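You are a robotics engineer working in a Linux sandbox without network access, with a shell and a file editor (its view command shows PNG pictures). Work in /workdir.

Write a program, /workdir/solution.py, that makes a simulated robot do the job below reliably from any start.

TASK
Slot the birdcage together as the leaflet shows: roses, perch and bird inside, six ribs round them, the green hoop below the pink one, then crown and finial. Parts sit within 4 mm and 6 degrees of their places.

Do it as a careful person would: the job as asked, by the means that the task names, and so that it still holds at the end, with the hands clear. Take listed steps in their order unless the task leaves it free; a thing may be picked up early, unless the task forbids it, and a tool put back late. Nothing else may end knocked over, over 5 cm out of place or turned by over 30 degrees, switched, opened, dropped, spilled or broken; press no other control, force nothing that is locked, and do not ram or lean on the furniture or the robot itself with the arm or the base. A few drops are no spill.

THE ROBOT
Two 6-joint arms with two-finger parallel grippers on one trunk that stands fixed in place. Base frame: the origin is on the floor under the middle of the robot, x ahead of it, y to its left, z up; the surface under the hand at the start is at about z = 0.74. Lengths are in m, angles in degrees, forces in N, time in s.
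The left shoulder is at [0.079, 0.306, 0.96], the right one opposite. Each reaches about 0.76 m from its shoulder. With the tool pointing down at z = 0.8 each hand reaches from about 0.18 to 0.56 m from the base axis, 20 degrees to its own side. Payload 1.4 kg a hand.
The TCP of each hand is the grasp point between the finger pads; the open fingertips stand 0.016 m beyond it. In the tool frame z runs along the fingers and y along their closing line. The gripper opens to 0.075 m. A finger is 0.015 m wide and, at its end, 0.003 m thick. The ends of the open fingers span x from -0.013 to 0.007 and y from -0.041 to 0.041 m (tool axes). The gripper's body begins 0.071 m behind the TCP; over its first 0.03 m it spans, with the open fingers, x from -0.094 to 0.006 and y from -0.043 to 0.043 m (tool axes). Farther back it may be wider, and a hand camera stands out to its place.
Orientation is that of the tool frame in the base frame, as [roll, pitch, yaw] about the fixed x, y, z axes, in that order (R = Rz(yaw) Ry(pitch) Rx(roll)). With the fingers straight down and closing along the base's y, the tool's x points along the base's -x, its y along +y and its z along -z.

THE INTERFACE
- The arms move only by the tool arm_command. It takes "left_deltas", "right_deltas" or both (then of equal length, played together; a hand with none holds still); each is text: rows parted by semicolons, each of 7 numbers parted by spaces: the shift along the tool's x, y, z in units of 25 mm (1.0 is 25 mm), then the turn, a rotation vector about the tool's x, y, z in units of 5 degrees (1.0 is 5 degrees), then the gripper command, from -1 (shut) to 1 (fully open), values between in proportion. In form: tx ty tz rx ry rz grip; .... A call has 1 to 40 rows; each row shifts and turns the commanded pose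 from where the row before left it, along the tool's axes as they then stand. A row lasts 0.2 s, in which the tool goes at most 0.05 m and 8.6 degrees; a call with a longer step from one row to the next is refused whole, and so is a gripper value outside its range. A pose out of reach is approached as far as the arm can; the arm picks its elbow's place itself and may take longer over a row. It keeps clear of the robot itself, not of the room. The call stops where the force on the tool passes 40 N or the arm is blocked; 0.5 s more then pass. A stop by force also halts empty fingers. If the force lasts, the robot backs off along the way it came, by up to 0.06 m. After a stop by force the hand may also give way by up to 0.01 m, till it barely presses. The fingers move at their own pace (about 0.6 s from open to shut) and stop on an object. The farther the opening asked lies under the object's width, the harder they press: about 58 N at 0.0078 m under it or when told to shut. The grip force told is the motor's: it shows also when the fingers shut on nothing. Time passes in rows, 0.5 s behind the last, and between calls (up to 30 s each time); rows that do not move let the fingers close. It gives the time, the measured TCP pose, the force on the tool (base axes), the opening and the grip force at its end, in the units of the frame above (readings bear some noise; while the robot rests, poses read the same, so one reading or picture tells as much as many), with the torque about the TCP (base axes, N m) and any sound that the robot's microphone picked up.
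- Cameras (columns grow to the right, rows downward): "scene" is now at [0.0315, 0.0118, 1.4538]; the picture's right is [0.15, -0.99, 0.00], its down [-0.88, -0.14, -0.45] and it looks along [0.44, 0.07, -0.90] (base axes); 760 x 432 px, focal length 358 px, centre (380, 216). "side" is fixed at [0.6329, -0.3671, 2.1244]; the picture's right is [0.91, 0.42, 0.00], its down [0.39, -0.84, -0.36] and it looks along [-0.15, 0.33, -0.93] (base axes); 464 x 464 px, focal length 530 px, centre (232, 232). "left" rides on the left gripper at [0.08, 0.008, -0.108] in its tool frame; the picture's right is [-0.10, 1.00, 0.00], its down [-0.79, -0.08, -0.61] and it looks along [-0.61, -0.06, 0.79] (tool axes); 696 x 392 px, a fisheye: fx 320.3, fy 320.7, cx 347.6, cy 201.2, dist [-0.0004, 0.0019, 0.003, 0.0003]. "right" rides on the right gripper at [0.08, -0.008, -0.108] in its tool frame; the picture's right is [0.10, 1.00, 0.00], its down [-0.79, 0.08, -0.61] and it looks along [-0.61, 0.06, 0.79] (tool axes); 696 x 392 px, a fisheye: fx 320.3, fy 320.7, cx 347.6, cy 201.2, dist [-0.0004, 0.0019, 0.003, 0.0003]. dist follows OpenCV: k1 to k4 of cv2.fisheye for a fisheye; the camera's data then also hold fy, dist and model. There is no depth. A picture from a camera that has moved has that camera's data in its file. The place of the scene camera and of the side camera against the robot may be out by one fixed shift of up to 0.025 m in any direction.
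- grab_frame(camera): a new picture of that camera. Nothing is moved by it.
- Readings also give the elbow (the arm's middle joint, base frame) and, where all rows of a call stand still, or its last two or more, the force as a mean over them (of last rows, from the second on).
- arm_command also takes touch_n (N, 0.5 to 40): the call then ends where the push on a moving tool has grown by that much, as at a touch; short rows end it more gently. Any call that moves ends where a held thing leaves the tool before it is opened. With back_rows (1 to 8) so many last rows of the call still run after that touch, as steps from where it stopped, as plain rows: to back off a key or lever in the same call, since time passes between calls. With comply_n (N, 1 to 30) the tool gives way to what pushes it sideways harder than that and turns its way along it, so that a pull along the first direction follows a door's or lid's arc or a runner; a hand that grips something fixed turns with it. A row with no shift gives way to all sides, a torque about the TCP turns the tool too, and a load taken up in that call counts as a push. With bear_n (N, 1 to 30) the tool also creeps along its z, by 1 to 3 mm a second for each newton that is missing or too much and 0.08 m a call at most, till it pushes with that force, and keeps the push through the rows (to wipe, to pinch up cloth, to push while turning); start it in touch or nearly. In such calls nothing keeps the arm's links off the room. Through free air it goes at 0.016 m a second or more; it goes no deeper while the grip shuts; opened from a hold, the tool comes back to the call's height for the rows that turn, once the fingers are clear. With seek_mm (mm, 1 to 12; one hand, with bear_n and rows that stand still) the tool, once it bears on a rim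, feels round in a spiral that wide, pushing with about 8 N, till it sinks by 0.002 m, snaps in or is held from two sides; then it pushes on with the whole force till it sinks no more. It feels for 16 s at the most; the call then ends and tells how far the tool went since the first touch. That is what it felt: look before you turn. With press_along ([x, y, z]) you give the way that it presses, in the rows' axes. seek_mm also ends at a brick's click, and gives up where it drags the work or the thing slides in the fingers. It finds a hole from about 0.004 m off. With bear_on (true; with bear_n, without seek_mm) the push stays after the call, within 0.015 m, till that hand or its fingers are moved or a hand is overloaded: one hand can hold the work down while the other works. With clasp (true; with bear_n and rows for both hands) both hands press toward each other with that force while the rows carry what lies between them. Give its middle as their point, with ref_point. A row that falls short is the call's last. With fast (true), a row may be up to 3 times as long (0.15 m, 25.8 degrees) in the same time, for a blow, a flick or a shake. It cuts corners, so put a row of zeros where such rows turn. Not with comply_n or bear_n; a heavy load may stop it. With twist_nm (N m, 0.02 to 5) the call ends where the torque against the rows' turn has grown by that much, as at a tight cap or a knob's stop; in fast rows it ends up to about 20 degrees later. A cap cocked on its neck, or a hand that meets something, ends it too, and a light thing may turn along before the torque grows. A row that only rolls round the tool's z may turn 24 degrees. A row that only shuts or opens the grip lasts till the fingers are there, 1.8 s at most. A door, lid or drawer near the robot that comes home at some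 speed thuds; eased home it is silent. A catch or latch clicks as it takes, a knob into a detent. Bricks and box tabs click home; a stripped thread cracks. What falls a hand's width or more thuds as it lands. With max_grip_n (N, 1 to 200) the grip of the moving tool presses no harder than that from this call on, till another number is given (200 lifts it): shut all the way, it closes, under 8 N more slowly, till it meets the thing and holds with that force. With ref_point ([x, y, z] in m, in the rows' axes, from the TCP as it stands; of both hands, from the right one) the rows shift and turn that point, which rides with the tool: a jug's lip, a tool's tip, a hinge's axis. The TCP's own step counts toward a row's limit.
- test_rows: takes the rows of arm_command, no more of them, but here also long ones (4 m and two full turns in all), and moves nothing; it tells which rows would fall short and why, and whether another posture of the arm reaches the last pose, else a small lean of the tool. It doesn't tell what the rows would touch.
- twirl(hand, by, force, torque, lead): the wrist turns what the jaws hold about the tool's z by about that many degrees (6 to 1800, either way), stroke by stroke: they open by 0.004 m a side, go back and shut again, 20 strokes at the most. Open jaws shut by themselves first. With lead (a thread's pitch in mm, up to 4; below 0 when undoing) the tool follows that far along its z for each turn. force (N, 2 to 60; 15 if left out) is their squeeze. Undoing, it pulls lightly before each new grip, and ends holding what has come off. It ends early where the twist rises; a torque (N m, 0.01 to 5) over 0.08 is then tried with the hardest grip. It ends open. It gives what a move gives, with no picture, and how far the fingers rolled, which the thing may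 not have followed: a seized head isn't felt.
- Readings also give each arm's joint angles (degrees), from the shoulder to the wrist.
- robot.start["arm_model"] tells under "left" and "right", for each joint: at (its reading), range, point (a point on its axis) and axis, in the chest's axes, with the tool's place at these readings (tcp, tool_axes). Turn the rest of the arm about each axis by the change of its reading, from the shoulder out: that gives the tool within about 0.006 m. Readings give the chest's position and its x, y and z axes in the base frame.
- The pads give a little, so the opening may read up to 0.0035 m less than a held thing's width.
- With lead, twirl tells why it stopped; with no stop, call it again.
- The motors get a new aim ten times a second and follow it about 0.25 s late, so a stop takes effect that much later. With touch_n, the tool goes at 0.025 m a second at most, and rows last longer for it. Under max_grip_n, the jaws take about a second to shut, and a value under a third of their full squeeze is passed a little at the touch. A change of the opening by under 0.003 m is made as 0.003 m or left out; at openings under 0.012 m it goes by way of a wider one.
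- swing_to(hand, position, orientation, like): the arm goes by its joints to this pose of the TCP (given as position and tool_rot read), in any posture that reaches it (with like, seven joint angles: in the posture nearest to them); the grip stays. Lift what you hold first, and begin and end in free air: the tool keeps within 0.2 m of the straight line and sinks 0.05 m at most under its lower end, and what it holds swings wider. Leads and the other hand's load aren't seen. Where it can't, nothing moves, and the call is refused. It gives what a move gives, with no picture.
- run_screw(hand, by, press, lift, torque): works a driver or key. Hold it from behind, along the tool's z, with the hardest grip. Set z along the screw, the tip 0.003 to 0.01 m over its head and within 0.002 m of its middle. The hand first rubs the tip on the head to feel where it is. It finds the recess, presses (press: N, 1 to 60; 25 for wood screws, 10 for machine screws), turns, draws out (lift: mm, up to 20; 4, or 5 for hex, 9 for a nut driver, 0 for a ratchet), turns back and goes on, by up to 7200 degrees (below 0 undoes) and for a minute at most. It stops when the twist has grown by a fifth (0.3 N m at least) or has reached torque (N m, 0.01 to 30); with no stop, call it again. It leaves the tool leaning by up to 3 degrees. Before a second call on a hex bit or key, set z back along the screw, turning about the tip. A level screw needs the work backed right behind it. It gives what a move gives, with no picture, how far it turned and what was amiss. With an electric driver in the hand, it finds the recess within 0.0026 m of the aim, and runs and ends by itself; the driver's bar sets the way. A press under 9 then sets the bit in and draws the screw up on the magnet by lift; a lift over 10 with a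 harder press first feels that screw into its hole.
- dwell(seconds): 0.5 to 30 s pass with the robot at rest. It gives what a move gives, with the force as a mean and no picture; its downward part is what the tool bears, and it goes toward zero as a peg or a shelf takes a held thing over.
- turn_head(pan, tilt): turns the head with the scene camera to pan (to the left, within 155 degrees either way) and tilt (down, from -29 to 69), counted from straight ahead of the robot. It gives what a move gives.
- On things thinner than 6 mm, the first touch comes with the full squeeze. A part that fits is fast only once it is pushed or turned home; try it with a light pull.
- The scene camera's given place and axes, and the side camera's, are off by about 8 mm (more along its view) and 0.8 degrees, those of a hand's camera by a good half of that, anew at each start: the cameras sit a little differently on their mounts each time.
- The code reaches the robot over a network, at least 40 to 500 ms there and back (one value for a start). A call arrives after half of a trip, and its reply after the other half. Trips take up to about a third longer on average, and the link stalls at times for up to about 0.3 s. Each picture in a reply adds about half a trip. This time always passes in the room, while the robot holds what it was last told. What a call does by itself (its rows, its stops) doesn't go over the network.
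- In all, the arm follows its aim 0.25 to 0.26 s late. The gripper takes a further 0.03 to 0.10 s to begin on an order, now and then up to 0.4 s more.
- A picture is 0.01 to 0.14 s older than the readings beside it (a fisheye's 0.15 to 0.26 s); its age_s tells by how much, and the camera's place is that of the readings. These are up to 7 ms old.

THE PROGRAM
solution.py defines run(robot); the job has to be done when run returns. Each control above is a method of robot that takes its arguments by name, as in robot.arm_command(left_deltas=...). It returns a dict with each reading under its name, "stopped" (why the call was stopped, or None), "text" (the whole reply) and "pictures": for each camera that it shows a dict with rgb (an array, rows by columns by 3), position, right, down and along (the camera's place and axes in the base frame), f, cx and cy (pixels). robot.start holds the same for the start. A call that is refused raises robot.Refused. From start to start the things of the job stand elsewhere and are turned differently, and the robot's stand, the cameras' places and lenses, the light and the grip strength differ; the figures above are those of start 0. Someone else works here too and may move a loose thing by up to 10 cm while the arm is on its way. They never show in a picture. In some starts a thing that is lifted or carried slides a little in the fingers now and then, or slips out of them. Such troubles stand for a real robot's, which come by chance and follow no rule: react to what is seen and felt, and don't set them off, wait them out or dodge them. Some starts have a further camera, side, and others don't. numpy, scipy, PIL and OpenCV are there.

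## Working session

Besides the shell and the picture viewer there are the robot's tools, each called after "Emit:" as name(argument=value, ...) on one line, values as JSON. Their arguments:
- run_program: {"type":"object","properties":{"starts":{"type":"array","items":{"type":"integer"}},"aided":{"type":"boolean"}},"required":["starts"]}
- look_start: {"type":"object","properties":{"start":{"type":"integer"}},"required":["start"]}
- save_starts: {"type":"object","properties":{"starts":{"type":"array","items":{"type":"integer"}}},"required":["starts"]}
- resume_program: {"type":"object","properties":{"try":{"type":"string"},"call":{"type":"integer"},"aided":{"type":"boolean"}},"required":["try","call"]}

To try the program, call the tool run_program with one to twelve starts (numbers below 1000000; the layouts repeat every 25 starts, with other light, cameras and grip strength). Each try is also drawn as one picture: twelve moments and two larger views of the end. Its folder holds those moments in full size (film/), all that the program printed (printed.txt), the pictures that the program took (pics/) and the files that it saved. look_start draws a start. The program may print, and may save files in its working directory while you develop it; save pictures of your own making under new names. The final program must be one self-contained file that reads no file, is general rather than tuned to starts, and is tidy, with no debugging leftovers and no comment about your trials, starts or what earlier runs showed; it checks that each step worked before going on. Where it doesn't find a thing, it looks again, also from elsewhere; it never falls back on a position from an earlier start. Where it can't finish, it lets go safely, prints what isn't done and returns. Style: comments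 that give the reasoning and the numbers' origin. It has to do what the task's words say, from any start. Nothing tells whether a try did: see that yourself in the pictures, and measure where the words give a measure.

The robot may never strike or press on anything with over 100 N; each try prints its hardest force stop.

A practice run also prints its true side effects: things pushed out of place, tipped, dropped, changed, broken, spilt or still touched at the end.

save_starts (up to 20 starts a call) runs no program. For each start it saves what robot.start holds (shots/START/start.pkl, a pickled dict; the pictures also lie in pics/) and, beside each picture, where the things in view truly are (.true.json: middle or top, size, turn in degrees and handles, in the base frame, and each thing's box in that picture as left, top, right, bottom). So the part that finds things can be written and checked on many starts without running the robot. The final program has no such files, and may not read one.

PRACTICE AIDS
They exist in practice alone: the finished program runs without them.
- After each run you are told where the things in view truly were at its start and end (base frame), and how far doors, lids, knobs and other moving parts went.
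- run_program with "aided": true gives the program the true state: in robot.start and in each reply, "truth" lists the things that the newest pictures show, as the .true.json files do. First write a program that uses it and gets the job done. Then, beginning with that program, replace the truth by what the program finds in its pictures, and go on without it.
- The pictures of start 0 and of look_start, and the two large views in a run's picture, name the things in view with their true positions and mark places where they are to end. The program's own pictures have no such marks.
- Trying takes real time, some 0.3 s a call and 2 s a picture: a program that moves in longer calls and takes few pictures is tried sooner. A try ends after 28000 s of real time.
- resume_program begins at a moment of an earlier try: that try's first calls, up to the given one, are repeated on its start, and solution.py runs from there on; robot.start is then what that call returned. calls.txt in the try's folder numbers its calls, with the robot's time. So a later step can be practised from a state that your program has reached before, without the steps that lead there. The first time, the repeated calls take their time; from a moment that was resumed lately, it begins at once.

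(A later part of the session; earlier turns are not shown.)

```bash
cd /workdir && sed -n 330,640p src/l_job.py
```

```text
        self.make_room(hand, [stance.tool, stand_off(stance)])
        self.travel(hand, shifted(stance.tool, Z * 15))
        self.measure()
        self.rig.shift(hand, -Z * (carry(part.T, part.solid.all_corners)[:, 2].min() + 0.5), pace=3, touch_n=TOUCH, pressing=True)
        self.let_go(stance)
        self.sight(part, [self.look(hand)])

    # -- Putting in ----------------------------------------------------------------------------

    def push(self, height):
        """Lowers the held part from this height over its place, and on home if the readings say that it has gone in.

        The arm strays by a millimetre as it sets off, and a peg sticks on a rim from that far off. So the hand goes
        6 mm in, which is 3 N on a peg that has stuck, and stirs; if it is still too high it stirs wider, and further
        back, since a stuck peg skates the way that the fingers point."""
        rig, hand, kind = self.rig, self.hold.hand, self.hold.part.kind
        down = height - ENTRY[kind] + 6
        level, back = rig.reading(hand)[2, 3] - down, -2 * rig.tool(hand)[:3, 2] * [1, 1, 0]
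        for to, aside, radius in ((-Z * down, 0, 2.5), (0 * Z, back, 4.5)):
            rig.shift(hand, to, *(to + aside + radius * heading(np.arange(0, 361, 45))), to, pace=2.5, pressing=True)
            if rig.reading(hand)[2, 3] < level + 2.5:
                # A hoop that catches on a rib tilts in the fingers unfelt, so it is looked at before it goes far.
                rig.shift(hand, -Z * min(height - down + 2.5, 20 if kind in PEGGED else 7), pace=3, pressing=True)
                return

    def insert(self, number, stance):
        """Lowers the held part into its place, measuring before and after each push, and lets go once it is home."""
        rig, hold, hand = self.rig, self.hold, stance.hand
        part, kind, place = hold.part, hold.part.kind, stance.tool @ inverse(stance.grasp.G)
        entry, bearer = ENTRY[kind], self.filling(BEARER.get(kind))
        tip = -Z * entry * (kind in PEGGED)
        poses = [shifted(stance.tool, Z * (entry + 2)), stance.tool, stand_off(stance), shifted(stance.tool, Z * FREE[kind])]
        self.make_room(hand, poses)
        self.travel(hand, poses[-1])
        near_tip = part.solid.skin(5.0)[part.solid.skin(5.0)[:, 2] < 12]
        watched = self.watch(OTHER[hand], carry(shifted(place, Z * (entry + 2)), near_tip), [part], poses)
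        watchers = [OTHER[hand]] * watched

        def tool_for(height, aside=np.zeros(3)):
            R = (place @ inverse(hold.P))[:3, :3]
            if kind in ROUND:
                R = swing((rig.tool(hand) @ hold.P)[:3, 2], Z) @ rig.tool(hand)[:3, :3]
            return pose(R, place[:3, 3] + Z * height + aside - R @ hold.P[:3, 3])

        def give_up(why):
            rig.shift(hand, Z * max(FREE[kind] - height, 1), pace=5)
            raise Trouble("the %s %s" % (kind, why))

        pushes = corrections = presses = centrings = 0
        for _ in range(20):
            views = self.measure(*watchers)
            if bearer:
                fit = self.refit(bearer, views, [1, 1, 0.3], 1)
                bearer.T = fit.T if fit.support > PRESENT else bearer.T
                place[:3, 3] = self.target(number)[:3, 3]
            height, off = part.T[2, 3] - place[2, 3], (carry(part.T, tip) - place[:3, 3]) * [1, 1, 0]
            lean, aside = difference(kind, place, part.T)[1], heading(140.0 * pushes) * 1.2 * (pushes >= 2)
            is_in = height < entry - 3 and np.linalg.norm(off) < (6 if height < 2.5 else 4)
            if not hold.plain:
                give_up("can't be made out in the fingers")
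            elif is_in and height < (2.5 if presses else 1.3):
                # The ribs have play in their slots, so what rests on them is drawn to the middle before it is let go.
                drift = (part.T - PLACES[number][1])[:3, 3] * [1, 1, 0]
                if place[2, 3] == FLOOR_TOP or kind == "bird" or centrings == 2 or np.linalg.norm(drift) < 1.4:
                    break
                centrings += 1
                rig.shift(hand, -1.2 * drift, pace=2, pressing=True)
            elif pushes + presses >= 6 or lean > 15:
                give_up("doesn't go into its place")
            elif is_in:
                presses += 1
                rig.move(hand, tool_for(-2.5), pace=3, touch_n=2 * TOUCH, pressing=True)
            elif not self.has_room(np.array([tool_for(0), tool_for(entry + 2.5)])):
                give_up("has turned too far in the fingers")
            elif entry + 0.5 < height < entry + 5.5 and lean < 4 and np.linalg.norm(off - aside) < 1.0 + 0.3 * corrections:
                pushes, corrections = pushes + 1, 0
                self.push(height)
            else:
                corrections += 1
                if height < entry + 0.5:
                    rig.shift(hand, Z * (entry + 3 - height), pace=4)
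                goal = tool_for(entry + 2.5, aside)
                if rig.move(hand, goal, pace=5 if height < entry + 20 else 10, touch_n=1.5 * TOUCH) is None:
                    rig.settle(hand, goal, 0.6, carry(hold.P, tip), 2)
        else:
            give_up("doesn't come to stand over its place")
        self.let_go(stance)
        views = [self.look(camera) for camera in (hand, *watchers)]
        if difference(kind, place, self.target(number))[1] < 5:
            self.verify(part, number, views)
        else:
            part.T = self.refit(part, views, 2, 2).T        # the bird was put in facing elsewhere, to be turned next

    def has_room(self, tools):
        hand = self.hold.hand
        return (joints_for(hand, self.rig.board @ tools)[1].min() > 0
                and self.room(self.hold.part).clearance(hand, tools, self.hold.width + 4).min() > -1)

    def refit(self, part, views, mm, degrees):
        return fit_solid(part.solid, part.T, spread_of(mm, degrees), [view for view in views if view.located], self.things(part))

    def verify(self, part, number, views):
        fit = self.refit(part, views, 2, 2)
        if fit.support < 0.3:
            part.T = None
            raise Trouble("the %s is not to be seen in its place" % part.kind)
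        part.T = fit.T
        if not self.seated(number, part.T):
            raise Trouble("the %s sits %.0f mm and %.0f degrees off its place"
                          % (part.kind, *difference(part.kind, self.target(number), part.T)))
        part.place = number
        self.audit_due |= number in (4, len(PLACES) - 1)      # before the ribs shut the inside in, and at the end

    def audit(self):
        """Looks over all that is in. What has been knocked out counts as loose again, unless it can't be got at."""
        placed, self.audit_due = sorted((p for p in self.parts if p.place is not None), key=lambda p: p.place), False
        if placed:
            points = np.vstack([carry(part.T, part.solid.skin(5.0)[::8]) for part in placed])
            views = [self.look(hand) for hand in HANDS if self.watch(hand, points, placed)]
            for part in placed:
                fit = self.refit(part, views, 1.5, [2, 2, 8 if part.kind == "bird" else 2])
                if fit.count > 60:
                    part.amiss = fit.support < 0.3 or not self.seated(part.place, fit.T)
                    part.T = fit.T if fit.support > PRESENT else part.T
                    if part.amiss and not self.filling(SHUT_IN_BY.get(part.kind)):
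                        print("The %s is out of its place again." % part.kind)
                        part.T, part.place, part.amiss = part.T if fit.support > 0.3 else None, None, False

    # -- Deciding what to do next --------------------------------------------------------------

    def grudge(self, stance):
        return 2 * sum(near_any(np.array(self.failed).reshape(-1, 4, 4), stance.tool, 20, 20))

    def picks(self, part):
        """The stances for picking a part up. Those that failed before, and those blinded by the beam, come later."""
        room, middle, beam = self.room(part), carry(part.T, part.solid.middle), [(BEAM, inverse(self.rig.board))]

        def cost(stance):
            blind = not in_sight(carry(stand_off(stance), MOUNT[stance.hand][:3, 3]), middle[None], beam, ((), ()))[0]
            return stance.cost + 2 * blind + self.grudge(stance)

        # Where room is short, a narrow margin has to do, or a hold 2 mm higher up.
        found = next(filter(None, (either_hand(room, part.kind, shifted(part.T, Z * up), PICK_LIFT, GRASPS[part.kind], margin)
                                   for up, margin in ((0, 0.7), (0, 0.3), (2, 0.3), (2, 0.0)))), [])
        return sorted((s._replace(cost=cost(s)) for s in found), key=lambda s: s.cost)

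    def placings(self, number, room, grasps, margins=(1.0, 0.4), any_way=False):
        """The stances for filling a place. A firm hold counts double here, and a camera below the fingers sees a peg best.

        With any_way the bird may go in facing elsewhere: once it stands, it can be taken better and turned."""
        kind, place = PLACES[number][0], self.target(number)
        turns = twins("rose" if any_way and kind == "bird" else kind)

        def cost(stance):
            turned = difference(kind, place, stance.tool @ inverse(stance.grasp.G))[1] if any_way else 0
            return (stance.cost + stance.grasp.cost / 2 + max(stance.tool[2, 0] + 0.6, 0) + self.grudge(stance)
                    + (turned > 5) * (3 + turned / 45))

        found = next(filter(None, (either_hand(room, kind, place, FREE[kind], grasps, margin, turns) for margin in margins)), [])
        eyes = moved(np.reshape([s.tool @ MOUNT[s.hand] for s in found], (-1, 4, 4)), Z * ENTRY[kind])
        return sorted((s._replace(cost=cost(s) + blind) for s, blind in zip(found, blindness(eyes, place[:3, 3]))),
                      key=lambda s: s.cost)

    def in_the_way(self, part):
        """A wobbly part that this one would touch as it is lifted, or None."""
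        swept = cKDTree(np.vstack([carry(part.T, part.solid.skin()) + Z * up for up in range(0, PICK_LIFT, 5)]))
        return next((other for other in self.wobbly() if part not in self.wobbly()
                     and swept.query(carry(other.T, other.solid.skin()))[0].min() < 5), None)

    def plan_pick(self, number):
        """Which loose part to take for a place, and from which stance."""
        kind = PLACES[number][0]
        loose = sorted(self.loose(kind), key=lambda p: np.hypot(*p.T[:2, 3]))
        for other in filter(None, map(self.in_the_way, loose)):
            for stance in self.picks(other)[:1]:
                return other, stance
        placings = self.placings(number, self.room(*filter(self.in_cage, loose)), GRASPS[kind])
        # A rib that isn't in the rack may be in the way, so it comes first. The rack's near end is kept for the ribs
        # that the right hand can take straight to their slots; those that change hands come from its far end.
        choice = [p for p in loose if not in_box(p.T[:3, 3], RACK)] or loose[::max(len(loose) - 1, 1)]
        choice = [(part, picks) for part in choice for picks in [self.picks(part)] if picks]
        if not choice:
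            raise Trouble("neither hand can get at the %s" % kind)
        plans = [(*direct, part) for part, picks in choice for direct in [direct_pick(picks, placings)] if direct]
        if min((plan[0] for plan in plans), default=99) > 9:
            (part, picks), room = choice[-1], self.room(choice[-1][0])
            if kind == "bird":
                grasps = [s.grasp for s in best_of_each(picks).values()][:60]
                ways = [direct_pick(picks, self.placings(number, room, grasps, any_way=True))]
            else:
                ways = [find_relay(room, kind, picks, placings, [part.T[:3, :3]])] if kind in ROUND else []
            ways += [find_meeting(room, kind, picks, placings, self.failed)] if kind not in ("rose", "finial") else []
            plans += [(way[0] + 2, way[1], part) for way in ways if way] + [(99, picks[0], part)]
        _, stance, part = min(plans, key=lambda plan: plan[0])
        return part, stance

    @contextlib.contextmanager
    def remembering(self, tool):
        """Trouble in here counts against this pose of the tool in later plans."""
        try:
            yield
        except Trouble:
            self.failed.append(tool)
            raise

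    def fetch(self, number):
        for part in self.loose(PLACES[number][0]):
            if self.seated(number, part.T):
                # It has dropped into its place by itself.
                skin = carry(part.T, part.solid.skin(5.0))
                return self.verify(part, number, [self.look(hand) for hand in HANDS if self.watch(hand, skin, [part])])
        part, stance = self.plan_pick(number)
        with self.remembering(stance.tool):
            self.pick(part, stance)

    def pass_on(self, number):
        """Takes the held part one step on: into its place if this hold serves there, else towards a hold that does."""
        hold, kind = self.hold, self.hold.part.kind
        if hold.troubles:
            self.measure()
        if hold.troubles >= 4:
            return self.put_down()
        room, held = self.room(hold.part), hold.stance()
        if kind == PLACES[number][0]:
            for stance in self.placings(number, room, [held.grasp], [0.4], any_way=True):
                if stance.hand == hold.hand:
                    with self.remembering(stance.tool):
                        return self.insert(number, stance)
        else:
            number = [kind for kind, _ in PLACES].index(kind)       # it was only in the way, and is set aside
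        placings = self.placings(number, room, GRASPS[kind])
        relay = find_relay(room, kind, [held], placings, [hold.rest], 0.4) if kind in ROUND else None
        if relay:
            return self.set_down(relay.stance)
        meeting = (find_meeting(room, kind, [held], placings, self.failed)
                   or find_meeting(room, kind, [held], go_betweens(kind, held, placings), self.failed))
        if not meeting:
            return self.put_down()
        with self.remembering(meeting.giver_tool):
            self.hand_over(meeting)

    def put_down(self):
        hold = self.hold
        stance = find_put_down(self.room(hold.part), hold.hand, hold.part.kind, hold.P, min(hold.width + SPARE, WIDEST))
        if stance is None:
            raise Trouble("there is nowhere to put the %s down" % hold.part.kind)
        self.set_down(stance)

    def regain(self):
        """After trouble: finds out whether the part is still in the hand."""
        self.audit_due = True
        if self.hold:
            self.hold.troubles += 1
            try:
                self.check_grip()
            except Trouble:
                hand, self.hold.part.T, self.hold = self.hold.hand, None, None
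                self.rig.set_jaws(hand, 20)

    def assemble(self):
        """Works at the first empty place, one step at a time, till all are filled or one can't be."""
        steps, vain_searches = collections.Counter(), collections.Counter()
        while self.rig.reply["clock"] < PATIENCE:
            number = next((n for n in range(len(PLACES)) if not self.filling(n)), None)
            kind = None if number is None else PLACES[number][0]
            steps[number] += 1
            try:
                if steps[number] > 30:
                    return
                elif self.hold:
                    self.pass_on(number)
                elif kind and self.lost(kind) and vain_searches[kind] < (1 if self.loose(kind) else 3):
                    vain_searches[kind] += not self.search(kind)
                elif self.audit_due:
                    self.audit()
                elif self.loose(kind):
                    self.fetch(number)
                else:
                    return
            except (Trouble, self.rig.robot.Refused, np.linalg.LinAlgError) as trouble:
                print("Trying again, as", trouble)
                self.regain()

    def finish(self):
        """Leaves both hands empty and clear of the work."""
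        with contextlib.suppress(Trouble):
            if self.hold:
                self.put_down()
        if self.hold:
            # There is no planned spot for it, so it is lowered till it touches and left there.
            hand = self.hold.hand
            self.rig.shift(hand, -Z * self.hold.part.T[2, 3], pace=5, touch_n=TOUCH / 2, pressing=True)
            with contextlib.suppress(Trouble):
                self.let_go(Stance(0, hand, None, None, min(self.hold.width + SPARE, WIDEST), -self.rig.tool(hand)[:3, 2]))
        for hand in 2 * HANDS:
            with contextlib.suppress(Trouble):
                self.park(hand)


def run(robot):
    job = Job(robot)
    with contextlib.suppress(Trouble):
        job.search(earlier=job.rig.first_views)
    job.assemble()
    job.finish()
    missing = [kind for number, (kind, _) in enumerate(PLACES) if not job.filling(number) or job.filling(number).amiss]
    print("Not in place: " + ", ".join(missing) if missing else "The birdcage is together.")
```

```bash
cd /workdir && cat src/i_grasps.py src/h_rig.py
```

```text
# ----------------------------------------------------------------------------------------------
# Grasps, and where each part belongs
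# ----------------------------------------------------------------------------------------------

# G is the tool's pose in the part's frame. cost ranks them: 0 for a firm, plain hold, 2 for a makeshift.
Grasp = collections.namedtuple("Grasp", "G width cost")
SPARE = 18              # the jaws open by so much more than the part is wide, where there is room


def fan(centre, closing, width, cost=0.0, depths=(7,), both_ways=True, step=15):
    """All grasps that close along one line, the fingers coming from any side. depth: the line's z in the tool."""
    closing = unit(closing)
    first = unit(np.cross(closing, Z if abs(closing[2]) < 0.9 else X))
    grasps = []
    for y in (closing, -closing)[:1 + both_ways]:
        for angle, depth in itertools.product(range(0, 360, step), depths):
            z = turn(y * angle) @ first
            x = np.cross(y, z)
            # The pad's middle lies further back in x the further up the finger it is.
            grasps.append(Grasp(pose(np.c_[x, y, z], np.array(centre) - depth * z + 0.3 * (14 - depth) * x), width,
                                cost + 0.15 * max(depth - 7, 0)))
    return grasps


def off_a_top(grasps, up, underside):
    """For a flat part that lies on the mat: these grasps raised till the fingertips end 1 mm over its underside."""
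    raised = []
    for G, width, cost in grasps:
        if G[:3, 2] @ up < -0.6:
            lowest = (carry(G, [[FINGER_FRONT, 0, 16], [FINGER[0, 1], 0, 16]]) @ up).min()
            raised.append(Grasp(shifted(G, up * (underside + 1 - lowest)), width, cost + 1))
    return raised


def rib_grasps():
    """By its faces at various heights, or, less firmly, by its edges. The lower, the nearer the hold is to the tab."""
    grasps = [g for r, z, cost in ((63, 22, 0.5), (60.5, 50, 0), (59, 75, 0), (55.5, 100, 0.2), (52.5, 120, 1), (24, 149, 2.5))
              for g in fan([r - SLOT_RADIUS, 0, z], Y, RIB_THICKNESS, cost, depths=(3, 9))]
    for r, z, width in ((63.2, 22, 18), (60, 58, 12.5), (59, 75, 14)):
        edges = fan([r - SLOT_RADIUS, 0, z], X, width, 1.5)
        grasps += edges + off_a_top(edges, Y, -RIB_THICKNESS / 2) + off_a_top(edges, -Y, -RIB_THICKNESS / 2)
    return grasps


def bird_grasps():
    """Across the wings; by the tail; from the peg's tip to the back; from beak to tail; by the head; or round the
    breast, one pad in the hollow behind the head."""
    grasps = fan([-1, 0, 15], Y, 22, depths=(7, 11)) + fan([-22, 0, 16.5], [0.42, 0, 0.91], 2, 1.5, depths=(9, 13))
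    grasps += fan([-2, 0, 8.5], [-0.15, 0, 1], 34, 2.0, depths=(8, 12)) + fan([0, 0, 22], [1, 0, 0.15], 53, 3.0, depths=(8, 12))
    grasps += [g for yaw in (50, 70, 90, 110, 130) for g in fan([13.5, 0, 27], heading(yaw), 14, 1.0, depths=(11,))]
    spine, nape = turn(-Y * 32)[:, 0], turn(-Y * 32)[:, 2]      # a plane square to nape touches both back and head
    for lean in range(-60, 61, 15):
        around = fan([8.3, 0, 18.5], turn(spine * lean) @ nape, 23, 1.0 + abs(lean) / 100, depths=(8, 12))
        grasps += [g for g in around if abs(g.G[:3, 2] @ spine) < 0.6]
    return grasps


def hoop_grasps(inner):
    return fan([-inner - 26, 0, 3], Y, 14, depths=(10, 13), step=5)


def without_clashes(kind, grasps):
    """Those grasps whose open fingers come in clear of the part itself, and that shut on nothing wider."""
    tree, kept = cKDTree(SOLIDS[kind].skin(1.5)), []
    for grasp in grasps:
        gaps = []
        for opening, back in ((grasp.width + 4, 0), (grasp.width + SPARE, 15), (grasp.width + SPARE, 35)):
            centres, radii = gripper_balls(round(opening))
            gaps.append(tree.query(carry(grasp.G, centres - Z * back), distance_upper_bound=50)[0] - radii)
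            gaps.append(gaps[-1][centres[:, 2] < -70] - 4)          # the body keeps further off than the fingers
        if np.concatenate(gaps).min() > 0:
            kept.append(grasp)
    return kept


# A round part's twins stand in for the grasps that close the other way round.
GRASPS = {kind: without_clashes(kind, grasps) for kind, grasps in {
    "rose": fan(Z * 15.5, Y, 27, depths=(5, 9), both_ways=False, step=10),
    "perch": (fan(Z * 46.5, Y, 16, depths=(7, 11), both_ways=False, step=10)
              + fan(Z * 24, Y, 14, 1.0, depths=(7, 11), both_ways=False, step=10)
              + fan(Z * 20.5, Z, 61, 3.0, depths=(10,), step=360)),                 # end to end
    "finial": fan(Z * 15, Y, 16, depths=(7, 11), both_ways=False, step=10),
    "crown": fan(Z * 6.5, Y, 55, depths=(10, 13), both_ways=False, step=10),
    "bird": bird_grasps(),
    "rib": rib_grasps(),
    "green hoop": hoop_grasps(GREEN_INNER),
    "pink hoop": hoop_grasps(PINK_INNER),
}.items()}

ROUND, PEGGED = ("rose", "perch", "finial", "crown"), ("rose", "perch", "bird", "rib", "finial")


def twins(kind):
    """The turns that leave a part looking the same."""
    step = 15 if kind in ROUND else 180 if "hoop" in kind else 360
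    return np.array([pose(turn(Z * a)) for a in range(0, 360, step)])


def in_slot(angle):
    return pose(turn(Z * angle), heading(angle) * SLOT_RADIUS + Z * FLOOR_TOP)


def over_floor(height, yaw=0.0):
    return pose(turn(Z * yaw), Z * (FLOOR_TOP + height))


# The leaflet's order. The far ribs go in first, while the near side is still open to reach through. The hoops lie on
# the ribs' two ledges with their tabs front and back, the crown on the ribs' shoulders; the bird looks to the right.
PLACES = ([("rose", pose(p=heading(angle) * ROSE_RADIUS + Z * FLOOR_TOP)) for angle in (60, -60, 180)]
          + [("perch", over_floor(0)), ("bird", over_floor(51, -70))]
          + [("rib", in_slot(angle)) for angle in (30, -30, -90, -150, 150, 90)]
          + [("green hoop", over_floor(35)), ("pink hoop", over_floor(88)), ("crown", over_floor(155)),
             ("finial", over_floor(176))])
IN_RACK = [pose(turn(Z * 180), [-14.3, 145 + 46 * k, RACK_TOP]) for k in range(6)]
ON_RAILS = {"green hoop": pose(p=[10, -187, 8]), "pink hoop": pose(p=[10, -366, 8])}

# How far above its place a part first has to fit (a peg's length; for the green hoop the upper ledge, for the pink one
# where the ribs' arcs begin), and how far above it the part is free to move sideways.
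ENTRY = {"rose": 8, "perch": 10, "bird": 8, "rib": 18, "green hoop": 52, "pink hoop": 24, "crown": 10, "finial": 8}
FREE = {"rose": 20, "perch": 22, "bird": 18, "rib": 28, "green hoop": 145, "pink hoop": 93, "crown": 22, "finial": 18}
# The place whose part bears a kind, where that part has play in its own seat; and the place that, once filled, shuts it in.
BEARER = {"bird": 3, "finial": 13}
SHUT_IN_BY = {"rose": 8, "perch": 4, "bird": 8, "rib": 11, "green hoop": 12, "pink hoop": 13, "crown": 14}
STAND_OFF = 35          # the hand comes in, and backs off, by this much

# away is the direction from the tool's pose to its stand-off: back along the fingers, or else straight up.
Stance = collections.namedtuple("Stance", "cost hand grasp tool opening away")


def moved(poses, by):
    poses = np.array(poses)
    poses[..., :3, 3] += by
    return poses


def backed(poses):
    return moved(poses, -STAND_OFF * poses[..., :3, 2])


def stand_off(stance):
    return shifted(stance.tool, STAND_OFF * stance.away)


def stances(room, hand, kind, T, lift, grasps, margin=1.0, turns=None):
    """The ways in which a hand can hold a part that is at T, open there, back off, and go up by lift; best first.

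    Plans are made with a margin of 1; less is asked of a hold that is already taken, or where there is no other way.
    turns are further poses of the part, relative to T, that will do as well."""
    if not grasps:
        return []
    tools = (T @ (twins(kind) if turns is None else turns))[:, None] @ np.array([g.G for g in grasps])
    which, tools = np.tile(np.arange(len(grasps)), len(tools)), tools.reshape(-1, 4, 4)
    reach = np.minimum(*(joints_for(hand, room.board @ poses)[1] for poses in (tools, moved(tools, Z * lift))))
    left = reach > 7 * margin
    left[left] = room.roughly_clear(tools[left], 2 * margin)
    widths, itself, found = np.array([g.width for g in grasps])[which], cKDTree(carry(T, SOLIDS[kind].skin())), []

    def sieve(those, gaps, by, jaws):
        gaps = np.minimum(gaps, room.clearance(hand, moved(tools[those], by), jaws))
        return those[gaps > 2.5 * margin], gaps[gaps > 2.5 * margin]

    for width in set(widths):
        rest, least = np.nonzero(left & (widths == width))[0], 30.0
        for up, jaws in ((0, width + 6), (lift / 2, width), (lift, width)):
            rest, least = sieve(rest, least, up * Z, jaws)
        for spare, upward in itertools.product((SPARE, 10, 6), (False, True)):
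            away, opening = np.where(upward, Z, -tools[:, :3, 2]), min(width + spare, WIDEST)
            use = left[rest] & (joints_for(hand, room.board @ moved(tools[rest], STAND_OFF * away[rest]))[1] > 5 * margin)
            those, gaps = rest[use], least[use]
            for back in (0, 15, STAND_OFF):
                those, gaps = sieve(those, gaps, back * away[those], opening)
                if upward and back:
                    centres, radii = gripper_balls(round(opening))
                    apart = itself.query(place_all(moved(tools[those], back * Z), centres), distance_upper_bound=40)[0] - radii
                    those, gaps = those[apart.min(1) > 1.5], gaps[apart.min(1) > 1.5]
            for k, gap in zip(those, gaps):
                left[k], grasp = False, grasps[which[k]]
                cost = grasp.cost / 2 + (SPARE - spare) ** 2 / 45 + 0.2 * upward + 6 / gap + 25 / min(reach[k], 35)
                found.append(Stance(cost, hand, grasp, tools[k], opening, away[k]))
    return sorted(found, key=lambda s: s.cost)


def best_of_each(stances_):
    """The cheapest stance for each hand and grasp, from a list that is sorted by cost."""
    best = {}
    for stance in stances_:
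        best.setdefault((stance.hand, id(stance.grasp)), stance)
    return best
# ----------------------------------------------------------------------------------------------
# The robot, seen from the board: true poses go in and come out, rows and readings stay in here.
# ----------------------------------------------------------------------------------------------

class Trouble(Exception):
    """A step did not work out; the caller looks again and tries anew."""


class Rig:
    def __init__(self, robot):
        self.robot, self.reply = robot, robot.start
        first = {name: View(robot.start["pictures"][name]) for name in ("scene", *HANDS)}
        self.white = dict.fromkeys(first, np.float32([180, 180, 180]))
        self.mount, self.finger_views = dict(MOUNT), {hand: [] for hand in HANDS}
        self.board, places = find_board(first.values()), []
        for name, view in first.items():
            self._balance(name, view)
            view.T = inverse(self.board) @ view.told
            fit = locate_camera(view, spread_of(20, 2.5))
            if fit.support > 0.62:
                places.append(step_between(self.board, view.told @ inverse(fit.T)) * [1, 1, 0, 0, 0, 1])
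        self.board = nudged(self.board, np.median(places or [np.zeros(6)], 0))
        self.error = {hand: ArmError(hand, self.reading(hand)) for hand in HANDS}
        self.aim = {hand: self.reading(hand) for hand in HANDS}     # where the rows are thought to have sent the tool
        self.asked = dict.fromkeys(HANDS, WIDEST)                   # the opening that the rows ask for
        self.first_views = [self._from_hand(hand, first[hand], ()) for hand in HANDS] + [self._from_head(first["scene"], ())]

    def reading(self, hand):
        R = Rotation.from_euler("xyz", self.reply[hand + "_tool_rot"], degrees=True).as_matrix()
        return pose(R, np.array(self.reply[hand + "_position"]) * 1000)

    def opening(self, hand):
        return self.reply[hand + "_grip_width"] * 1000

    def tool(self, hand):
        return inverse(self.board) @ self.error[hand].true_pose(self.reading(hand))[0]

    def balls(self, hand):
        centres, radii = arm_balls(hand, self.board, self.tool(hand)[None], self.opening(hand))
        return centres[0], radii

    def look(self, camera, things=()):
        """A new picture, located against the board. things are what may hide the board's marks."""
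        view = View(self.robot.grab_frame(camera=camera)["pictures"][camera])
        return self._from_hand(camera, view, things) if camera in HANDS else self._from_head(view, things)

    def _balance(self, camera, view):
        white = white_of(view)
        self.white[camera] = self.white[camera] if white is None else white
        view.balanced = view.rgb / self.white[camera]

    def _mark_arms(self, view, hands):
        view.screens = [(gripper_solid(round(self.opening(hand))), self.tool(hand)) for hand in HANDS]
        view.screens.append((BEAM, inverse(self.board)))
        centres, radii = map(np.concatenate, zip(*map(self.balls, hands)))
        view.arms = centres[radii > 20], radii[radii > 20] + 5

    def _from_head(self, view, things):
        self._balance("scene", view)
        self._mark_arms(view, HANDS)
        view.T = inverse(self.board) @ view.told
        fit = locate_camera(view, spread_of(20, 2.5), things)
        view.T, view.located = fit.T, fit.support > LOCATED
        return view

    def _expect(self, hand, view):
        self._mark_arms(view, [OTHER[hand]])
        view.tool = self.tool(hand)
        view.T = view.tool @ self.mount[hand]

    def doubt(self, hand, point):
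        """The covariance of the tool's pose, for steps about a point."""
        covariance = spread_turned(self.error[hand].true_pose(self.reading(hand))[1], self.board[:3, :3].T)
        return spread_at(covariance, point - self.tool(hand)[:3, 3])

    def _from_hand(self, hand, view, things):
        """Finds where a hand's picture was taken from, and learns the arm's error from that."""
        self._balance(hand, view)
        view.opening = self.opening(hand)
        if len(self.finger_views[hand]) < 4 and self.asked[hand] > 30:
            self.finger_views[hand].append(view)
            self.mount[hand] = find_mount(hand, self.finger_views[hand])[0]
        self._expect(hand, view)
        # The second, wider try is for a board that has been nudged.
        for leeway in (spread_of(2, 0.3), spread_of(12, 1.5)):
            fit = locate_camera(view, 2 * self.doubt(hand, view.T[:3, 3]) + leeway, things)
            view.located = fit.support > LOCATED and fit.count > 80
            if view.located:
                found = fit.T @ inverse(self.mount[hand])
                noise = spread_at(0.3 * fit.covariance, (found - fit.T)[:3, 3]) + spread_of(0.1, 0.03)
                # What the arm's own error can't account for is put down to the board, which lies loose on the table.
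                surprise, doubt = step_between(found, view.tool), self.doubt(hand, view.tool[:3, 3]) + noise
                if np.linalg.norm(surprise[:2]) > 3 + 3 * np.sqrt(np.trace(doubt[:2, :2])):
                    self.board = self.board @ nudged(np.eye(4), surprise * [1, 1, 0, 0, 0, 1], found[:3, 3])
                self.correct(hand, view, found, noise)
                break
        return view

    def correct(self, hand, view, found, noise):
        """Takes in where the tool was found to be, and sets the picture that it has just taken right by that."""
        self.error[hand].learn(self.reading(hand), self.board @ found, spread_turned(noise, self.board[:3, :3]))
        self._expect(hand, view)

    def send(self, hand, aims, pace=40.0, opening=None, pressing=False, **options):
        """Plays rows through these poses, which are readings, at pace mm a row (one for all, or one each); then sets
        the jaws to opening. Returns why the robot stopped, or None."""
        def size(A, B, mm):
            change = step_between(A, B)
            return max(np.linalg.norm(change[:3]) / mm, np.linalg.norm(change[3:]) / min(8.0, mm / 3))

        stops = [self.aim[hand]]
        for aim, after, mm in zip(aims, [*aims[1:], None], np.broadcast_to(pace, len(aims))):
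            if after is None or size(stops[-1], after, mm) > 1:
                change, count = step_between(stops[-1], aim), int(size(stops[-1], aim, mm)) + 1
                stops += [nudged(stops[-1], change * k / count) for k in range(1, count + 1)]
        rows = [(B, inverse(A) @ B, self.asked[hand]) for A, B in zip(stops, stops[1:])]
        if opening is not None and (opening != self.asked[hand] or not rows):
            rows.append((stops[-1], np.eye(4), opening))
        for first in range(0, len(rows), 40):
            part = rows[first:first + 40]
            text = "; ".join("%.4f " * 6 % (*S[:3, 3] / 25, *turn_of(S[:3, :3]) / 5) + "%.3f" % (2 * jaws / WIDEST - 1)
                             for _, S, jaws in part)
            self.reply = self.robot.arm_command(**{hand + "_deltas": text}, **options)
            stopped, read, error = self.reply["stopped"], self.reading(hand), self.error[hand]
            if stopped:
                self.aim[hand] = read
                error.moved_to(read)
                return stopped
            for aim, _, _ in part[:-1]:
                if abs(joints_for(hand, aim)[0][0] - error.last_joints[0]) > 0.5:
                    error.moved_to(aim)
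            error.moved_to(read)
            self.aim[hand], _, self.asked[hand] = part[-1]
            if not pressing:
                # A free tool comes to rest a millimetre off its aim, now here, now there; a larger miss means
                # that the aim wasn't where it was thought to be.
                miss = step_between(self.aim[hand], read)
                self.aim[hand] = nudged(self.aim[hand], miss * (1.0 if np.abs(miss).max() > 3 else 0.6))
        return None

    def follow(self, hand, way, **options):
        return self.send(hand, [self.error[hand].reading_for(self.board @ T) for T in way], **options)

    def move(self, hand, goal, pace=12.0, **options):
        return self.follow(hand, straight(self.tool(hand), goal), pace=pace, **options)

    def shift(self, hand, *offsets, pace=12.0, **options):
        """Straight moves to these offsets from the present aim, so that nothing else is asked of the joints."""
        return self.send(hand, [shifted(self.aim[hand], self.board[:3, :3] @ by) for by in offsets], pace=pace, **options)

    def settle(self, hand, goal, within, point=np.zeros(3), tries=3):
        """Sends the tool to goal again till a point that rides with it is within so many mm, height counting half."""
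        for _ in range(tries):
            if np.linalg.norm((carry(goal, point) - carry(self.tool(hand), point)) * [1, 1, 0.5]) < within:
                return
            if self.move(hand, goal):
                raise Trouble("the %s hand was stopped" % hand)

    def set_jaws(self, hand, opening, force=200):
        return self.send(hand, [], opening=opening, pressing=True, max_grip_n=force)
```

```bash
cd /workdir && cat tools/t47.py tools/t46.py dev.py exp.py build.py tools/ed.py
```

```text
# options for ribs 5 and 6 by board position
exec(open('/workdir/tools/t46.py').read().split("if __name__")[0])
for n in map(int,sys.argv[1:]):
    J=Dry(n)
    for k in range(5): p=J.loose(PLACES[k][0])[0]; p.T=PLACES[k][1]; p.place=k
    print('layout',n,J.rig.board[:2,3].round())
    for k in (5,6):
        ribs=sorted(J.loose('rib'),key=lambda p:-p.T[1,3]); part=ribs[0]
        pl=J.placings(k,J.room(),GRASPS['rib']); picks=J.picks(part); room=J.room(part)
        groups=collections.defaultdict(list)
        for s in pl:
            c=carry(s.grasp.G,Z*7); groups[s.hand,s.grasp.width,int(round(c[2]/24))].append(s)
        for key,g in groups.items():
            m=find_meeting(room,'rib',picks,g); d=direct_pick(picks,g)
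            print(' ',k,gs(g[0]),'|',('meet %.1f %s -> %s | in %s'%(m.cost,gs(m.hold),gs(m.taker),th(next(s for s in g if s.grasp is m.taker.grasp).tool))) if m else None,'DIRECT %.1f'%d[0] if d else '')
        part.T=PLACES[k][1]; part.place=k
# kinematic dry run with travel. usage: t46.py [-v] layouts...
exec(open('/workdir/tools/env.py').read())
PIC=start(0)['pictures']; BASE={h:View(PIC[h]) for h in HANDS}
class Bot:
    Refused=KeyError
    def __init__(s,st): s.T={h:read_pose(st,h) for h in HANDS}; s.w=dict.fromkeys(HANDS,75.); s.block=dict.fromkeys(HANDS,0.); s.clock=0; s.n=0; s.rows=0; s.trace=[]
    def reply(s):
        r=dict(stopped=None,clock=s.clock)
        for h in HANDS: r.update({h+'_position':s.T[h][:3,3]/1000,h+'_tool_rot':Rotation.from_matrix(s.T[h][:3,:3]).as_euler('xyz',degrees=True),h+'_grip_width':s.w[h]/1000})
        return r
    def arm_command(s,**k):
        h='left' if 'left_deltas' in k else 'right'; rows=np.array([x.split() for x in k[h+'_deltas'].split(';')],float)
        for r in rows:
            assert np.linalg.norm(r[:3])*25<50 and np.linalg.norm(r[3:6])*5<8.6
            s.T[h]=s.T[h]@pose(turn(r[3:6]*5),r[:3]*25); s.w[h]=max((r[6]+1)*37.5,s.block[h]); s.trace.append((h,s.T[h]))
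            if joints_for(h,s.T[h])[1]<-1: print('  OUT OF REACH',h,joints_for(h,s.T[h]))
        s.clock+=.2*len(rows)+.8; s.n+=1; s.rows+=len(rows); return s.reply()
class NoError:
    last_joints=np.zeros(6)
    def true_pose(s,r): return r,np.eye(6)
    def reading_for(s,T): return T
    def moved_to(s,r): pass
class FakeRig(Rig):
    def __init__(s,n,board):
        s.robot=Bot(start(n)); s.reply=s.robot.reply(); s.board=board; s.error={h:NoError() for h in HANDS}; s.mount=MOUNT; s.aim={h:s.reading(h) for h in HANDS}; s.asked=dict.fromkeys(HANDS,WIDEST); s.pics=0
    def look(s,h,things=()):
        v=copy.copy(BASE[h]); s._expect(h,v); v.located=True; s.pics+=1; return v
def levelled(k,T): return at_rest(k,T,T[:3,3]+Z*100)
def gs(s): return '%s w%d @%s %s o%d c%.1f'%(s.hand[0],s.grasp.width,str(carry(s.grasp.G,Z*7).round().astype(int).tolist()).replace(' ',''),th(s.tool),s.opening,s.cost)
_fw=find_way; _gr=grow_route
def grow_route(*a):
    t=time.time(); r=_gr(*a); print('[RRT %s %.0fs]'%(r and len(r),time.time()-t),end=' '); return r
def find_way(*a):
    if len(a)==7: print('[HALF]',end=' ')
    return _fw(*a)
class Dry(Job):
    def __init__(s,n):
        d=pickle.load(open('/workdir/layouts/%d.pkl'%n,'rb')); s.rig=FakeRig(n,d['board']); s.hold=None; s.failed=[]; s.audit_due=False; s.parts=[Part(k) for k,_ in PLACES]; s.n=n; s.last=None; s.t0=time.time()
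        for k,T in d['parts']+[('rib',T) for T in IN_RACK]+list(ON_RAILS.items()): s.lost(k)[0].T=levelled(k,T)
        for h in HANDS: s.park(h)
    def sight(s,p,v): p.T=levelled(p.kind,p.T); return True
    def refit(s,p,*a): return Fit(p.T,np.eye(6),.9,100)
    def measure(s,*w):
        h=s.hold; g=s.rig; T=g.tool(h.hand)@h.P
        if s.goal is not None and T[2,3]<s.goal: g.robot.T[h.hand]=shifted(g.robot.T[h.hand],Z*(s.goal-T[2,3])); g.reply=g.robot.reply(); g.aim[h.hand]=g.reading(h.hand)
        s.things(); return [s.look(c) for c in (h.hand,*w)]
    goal=None
    def close_on(s,p,st): s.rig.robot.block[st.hand]=st.grasp.width; h=Job.close_on(s,p,st); s.rig.robot.block[OTHER[st.hand]]=0; return h
    def let_go(s,st): s.rig.robot.block[st.hand]=0; Job.let_go(s,st)
    def fetch(s,n):
        if n!=s.last: print('\n%d %s t%d/%ds:'%(s.n,PLACES[n][0][:6],s.rig.robot.clock,time.time()-s.t0),end=' '); s.last=n
        Job.fetch(s,n)
    def pick(s,p,st): print('PICK',p.kind[0],gs(st),end=' '); Job.pick(s,p,st)
    def hand_over(s,m): print('-> meet %.1f'%m.cost,th(m.giver_tool),gs(m.taker),end=' '); Job.hand_over(s,m)
    def set_down(s,st): print('-> down',th(st.tool),end=' '); Job.set_down(s,st)
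    def insert(s,n,st):
        print('-> in',th(st.tool),'o%d c%.1f'%(st.opening,st.cost),end=' '); s.goal=s.target(n)[2,3]
        try: Job.insert(s,n,st)
        finally: s.goal=None
    def watch(s,*a):
        r=Job.watch(s,*a)
        if not r: print('[NO WATCH]',end=' ')
        return r
    def search(s,kind=None,earlier=()): raise SystemExit('search')
    def regain(s):
        s.tr=getattr(s,'tr',0)+1; Job.regain(s)
        if s.tr>6: raise SystemExit('too many')
def fit_solid(solid,T,*a,**k): return Fit(T,np.eye(6),.9,100)
if __name__=='__main__':
  for n in [int(a) for a in sys.argv[1:] if a.isdigit()]:
    J=Dry(n)
    try: J.assemble(); J.finish()
    except SystemExit as e: print(e)
    b=J.rig.robot; print('\n%d DONE %d/15 clock %d calls %d rows %d pics %d cpu %d'%(n,sum(p.place is not None for p in J.parts),b.clock,b.n,b.rows,J.rig.pics,time.time()-J.t0),flush=True)
"""Development harness: loads src, records every call."""
import glob,pickle,time,sys,os,traceback
os.environ['OMP_NUM_THREADS']='1'; os.environ['OPENBLAS_NUM_THREADS']='1'
for _f in sorted(glob.glob('/workdir/src/*.py')): exec(compile(open(_f).read(),_f,'exec'))
cv2.setNumThreads(1)
np.set_printoptions(precision=1,suppress=True,linewidth=200)
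_log=open('log.txt','a'); _t0=time.time()
def log(*a):
    print('%5.0f'%(time.time()-_t0),*[('%.2f'%x if isinstance(x,(float,np.floating)) else x) for x in a],file=_log,flush=True)
_print=print
def print(*a,**k):
    _print(*a,**k)
    if 'file' not in k: log('PRINT',*a)
class Recorder:
    def __init__(s,robot): s._r=robot; s.start=robot.start; s.Refused=robot.Refused; s.calls=0; s.shots=0; s.last=robot.start; s.truth=robot.start.get('truth'); s.f=open('calls.pkl','ab')
    def __getattr__(s,name):
        def call(**k):
            r=getattr(s._r,name)(**k); s.calls+=1
            if r.get('truth'): s.truth=r['truth']
            pickle.dump((name,k,{a:b for a,b in r.items() if a not in('pictures','text')}),s.f); s.f.flush()
            if name=='grab_frame':
                s.shots+=1; s.pic=r['pictures'][k['camera']]
            elif name!='test_rows':
                s.last=r; h='left' if 'left_deltas' in k else 'right'
                o={a:b for a,b in k.items() if not a.endswith('deltas')}
                snd=[l for l in r['text'].split('\n') if 'sound' in l.lower() or 'heard' in l.lower()]
                log('     #%d'%s.calls,name[:3],h[0],k.get(h+'_deltas','').count(';')+1,o or '','F',np.array(r[h+'_wrist_force']).round(0),'w %.1f/%.0fN'%(r[h+'_grip_width']*1000,r[h+'_grip_force']),r['stopped'] or '',*snd)
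            return r
        return call
JOB=None
def th(T): z=T[:3,2]; return '%d/%d/r%d'%(round(angle_between(z,-Z)),round(np.degrees(np.arctan2(z[1],z[0]))),round(T[2,0]*10))
def gs(s): return '%s w%s @%s %s open %s c%.1f'%(s.hand[0],s.grasp and s.grasp.width,s.grasp and carry(s.grasp.G,Z*7).round().astype(int).tolist(),th(s.tool) if s.tool is not None else '',s.opening,s.cost)
def ps(T): return 'None' if T is None else '%s tilt %.1f yaw %.1f'%(T[:3,3],angle_between(T[:3,2],Z),np.degrees(np.arctan2(T[1,0],T[0,0]))) + (' axis %.0f'%np.degrees(np.arctan2(T[1,2],T[0,2])) if T[2,2]<.95 else '')
_look=Rig.look
def look(self,cam,things=()):
    before=self.tool(cam) if cam in HANDS else None; b0=self.board; v=_look(self,cam,things); r=self.robot; v.n=r.shots
    pic=dict(r.pic); pic['rgb']=np.asarray(pic['rgb'],np.uint8)
    pickle.dump(dict(pic=pic,cam=cam,read={k:x for k,x in r.last.items() if k not in('pictures','text')},T=v.T,tool=getattr(v,'tool',None),located=v.located,white=self.white[cam],opening=getattr(v,'opening',0),board=self.board,truth=r.truth,call=r.calls,
        screens=[(round(self.opening(h)),self.tool(h)) for h in HANDS],arms=v.arms,parts=[(p.kind,p.T,p.place) for p in JOB.parts],hold=JOB.hold and (JOB.hold.hand,JOB.parts.index(JOB.hold.part),JOB.hold.P)),open('shot%03d.pkl'%r.shots,'wb'))
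    log('     #%d'%r.calls,'shot',r.shots,cam[0],'NOT LOCATED' if not v.located else '' if before is None else step_between(before,v.tool),'' if b0 is self.board else 'BOARD MOVED %s'%step_between(b0,self.board)); return v
Rig.look=look
def wrap(name,before=None,after=None):
    f=getattr(Job,name)
    def g(self,*a,**k):
        if before: log('  '+name,before(self,*a,**k))
        r=f(self,*a,**k)
        if after: log('   ='+name,after(self,r,*a,**k))
        return r
    setattr(Job,name,g)
def save(J,tag):
    g=J.rig; h=J.hold
    d=dict(calls=g.robot.calls,shots=g.robot.shots,rig={k:v for k,v in vars(g).items() if k not in('robot','first_views','finger_views','error','reply')},reply={k:v for k,v in g.reply.items() if k!='pictures'},
      error={k:vars(e) for k,e in g.error.items()},parts=[{k:v for k,v in vars(p).items() if k not in('solid','views')} for p in J.parts],hold=h and dict(vars(h),part=J.parts.index(h.part)),
      job={k:v for k,v in vars(J).items() if k not in('rig','hold','parts')})
    pickle.dump(d,open('state%04d.pkl'%g.robot.calls,'wb')); return '%s [state %d] t=%.0f'%(tag,g.robot.calls,g.reply['clock'])
def restore(path,robot):
    global JOB
    d=pickle.load(open(path,'rb')); J=JOB=Job.__new__(Job); g=J.rig=Rig.__new__(Rig); vars(g).update(d['rig']); g.robot=robot; g.reply=robot.last=d['reply']; g.first_views=[]; g.finger_views={h:[None]*4 for h in HANDS}
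    robot.calls,robot.shots=d['calls'],d['shots']; g.error={}; vars(J).update(d['job'])
    for k,e in d['error'].items(): g.error[k]=ArmError.__new__(ArmError); vars(g.error[k]).update(e)
    J.parts=[Part(p['kind']) for p in d['parts']]
    for p,q in zip(J.parts,d['parts']): vars(p).update(q)
    J.hold=None
    if d['hold']: J.hold=Hold.__new__(Hold); vars(J.hold).update(d['hold']); J.hold.part=J.parts[d['hold']['part']]
    return J
_init=Job.__init__
def init(self,robot):
    global JOB
    JOB=self; _init(self,robot); log('board',ps(self.rig.board))
Job.__init__=init
_n=[None]
def mark(J,n):
    if n!=_n[0]: _n[0]=n; log('FILL',n,PLACES[n][0],'t=%.0f'%J.rig.reply['clock'])
    return save(J,'')
wrap('fetch',mark); wrap('pass_on',mark); wrap('audit',lambda J:save(J,''))
_refit=Job.refit
def refit(J,p,*a):
    f=_refit(J,p,*a); log('   =refit',p.kind,'sup %.2f n %d'%(f.support,f.count),'off',(f.T-PLACES[p.place][1])[:3,3] if p.place is not None else '',np.round(difference(p.kind,PLACES[p.place][1],f.T)[1],1) if p.place is not None else ps(f.T)); return f
Job.refit=refit
wrap('pick',lambda J,p,s:'%s at %s: %s'%(p.kind,ps(p.T),gs(s)))
wrap('sight',None,lambda J,r,p,v:'%s %s'%(r,ps(p.T)))
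wrap('hand_over',lambda J,m:'giver %s %s taker %s c%.1f'%(th(m.giver_tool),m.giver_tool[:3,3].round(),gs(m.taker),m.cost))
wrap('set_down',lambda J,s:gs(s)); wrap('put_down',lambda J:'')
wrap('insert',lambda J,n,s:gs(s))
wrap('search',lambda J,kind=None,earlier=():kind,lambda J,r,*a,**k:'lost %s'%[p.kind for p in J.lost()])
wrap('watch',None,lambda J,r,h,*a:'%s %s %s'%(r,th(J.rig.tool(h)),J.rig.tool(h)[:3,3].round()))
_measure=Job.measure
def measure(J,*w):
    P=J.hold.P; r=_measure(J,*w); h=J.hold; kind=h.part.kind; T=h.part.T
    n=next((k for k in range(len(PLACES)) if not J.filling(k)),0); tip=carry(T,-Z*ENTRY[kind]*(kind in PEG_DEPTH or kind=='rib'))-J.target(n)[:3,3]
    log('   =measure sup %.2f dP %s'%(h.support,step_between(P,h.P)),'tip %s h %.1f lean %s'%(tip[:2],T[2,3]-J.target(n)[2,3],(turn_of(swing(Z,T[:3,2]))[:2] if kind in ROUND else min((step_between(J.target(n)@t,T)[3:] for t in twins(kind)),key=np.linalg.norm))) if np.hypot(*tip[:2])<25 else ps(T))
    return r
Job.measure=measure
wrap('verify',None,lambda J,r,p,n,v:'%s off %s'%(p.kind,np.round(difference(p.kind,J.target(n),p.T),1)))
PATIENCE=1900
_run=run
def run(robot):
    if robot.start['clock']>0:
        J=restore(open('/workdir/resume.txt').read().strip(),robot); J.assemble(); J.finish()
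    else: _run(robot)
"""build.py [dev]: solution.py = the src files in order; with dev, the recorder is appended."""
import glob,sys
text=''.join(open(f).read().rstrip('\n')+'\n\n\n' for f in sorted(glob.glob('/workdir/src/*.py'))).rstrip('\n')+'\n'
if 'dev' in sys.argv:
    dev=open('/workdir/dev.py').read(); dev=dev[dev.index('cv2.setNumThreads'):]
    text='import os\nos.environ["OMP_NUM_THREADS"]="1"; os.environ["OPENBLAS_NUM_THREADS"]="1"\n'+text+'\n\nimport pickle,time,sys,traceback\n'+dev+'\n'+open('/workdir/exp.py').read()+'''
_inner=run
def run(robot):
    try: _inner(Recorder(robot))
    except Exception:
        log(traceback.format_exc()); raise
'''
open('/workdir/solution.py','w').write(text); compile(text,'solution.py','exec'); print(text.count('\n'),'lines')
def edit(p, *pairs):
    p='/workdir/'+p; s=open(p).read()
    for old,new in pairs:
        if isinstance(old,tuple):
            a=s.index(old[0]); b=s.index(old[1],a) if old[1] else len(s); s=s[:a]+new+s[b:]
        else:
            assert s.count(old)==1,(p,old,s.count(old)); s=s.replace(old,new)
    open(p,'w').write(s)
```

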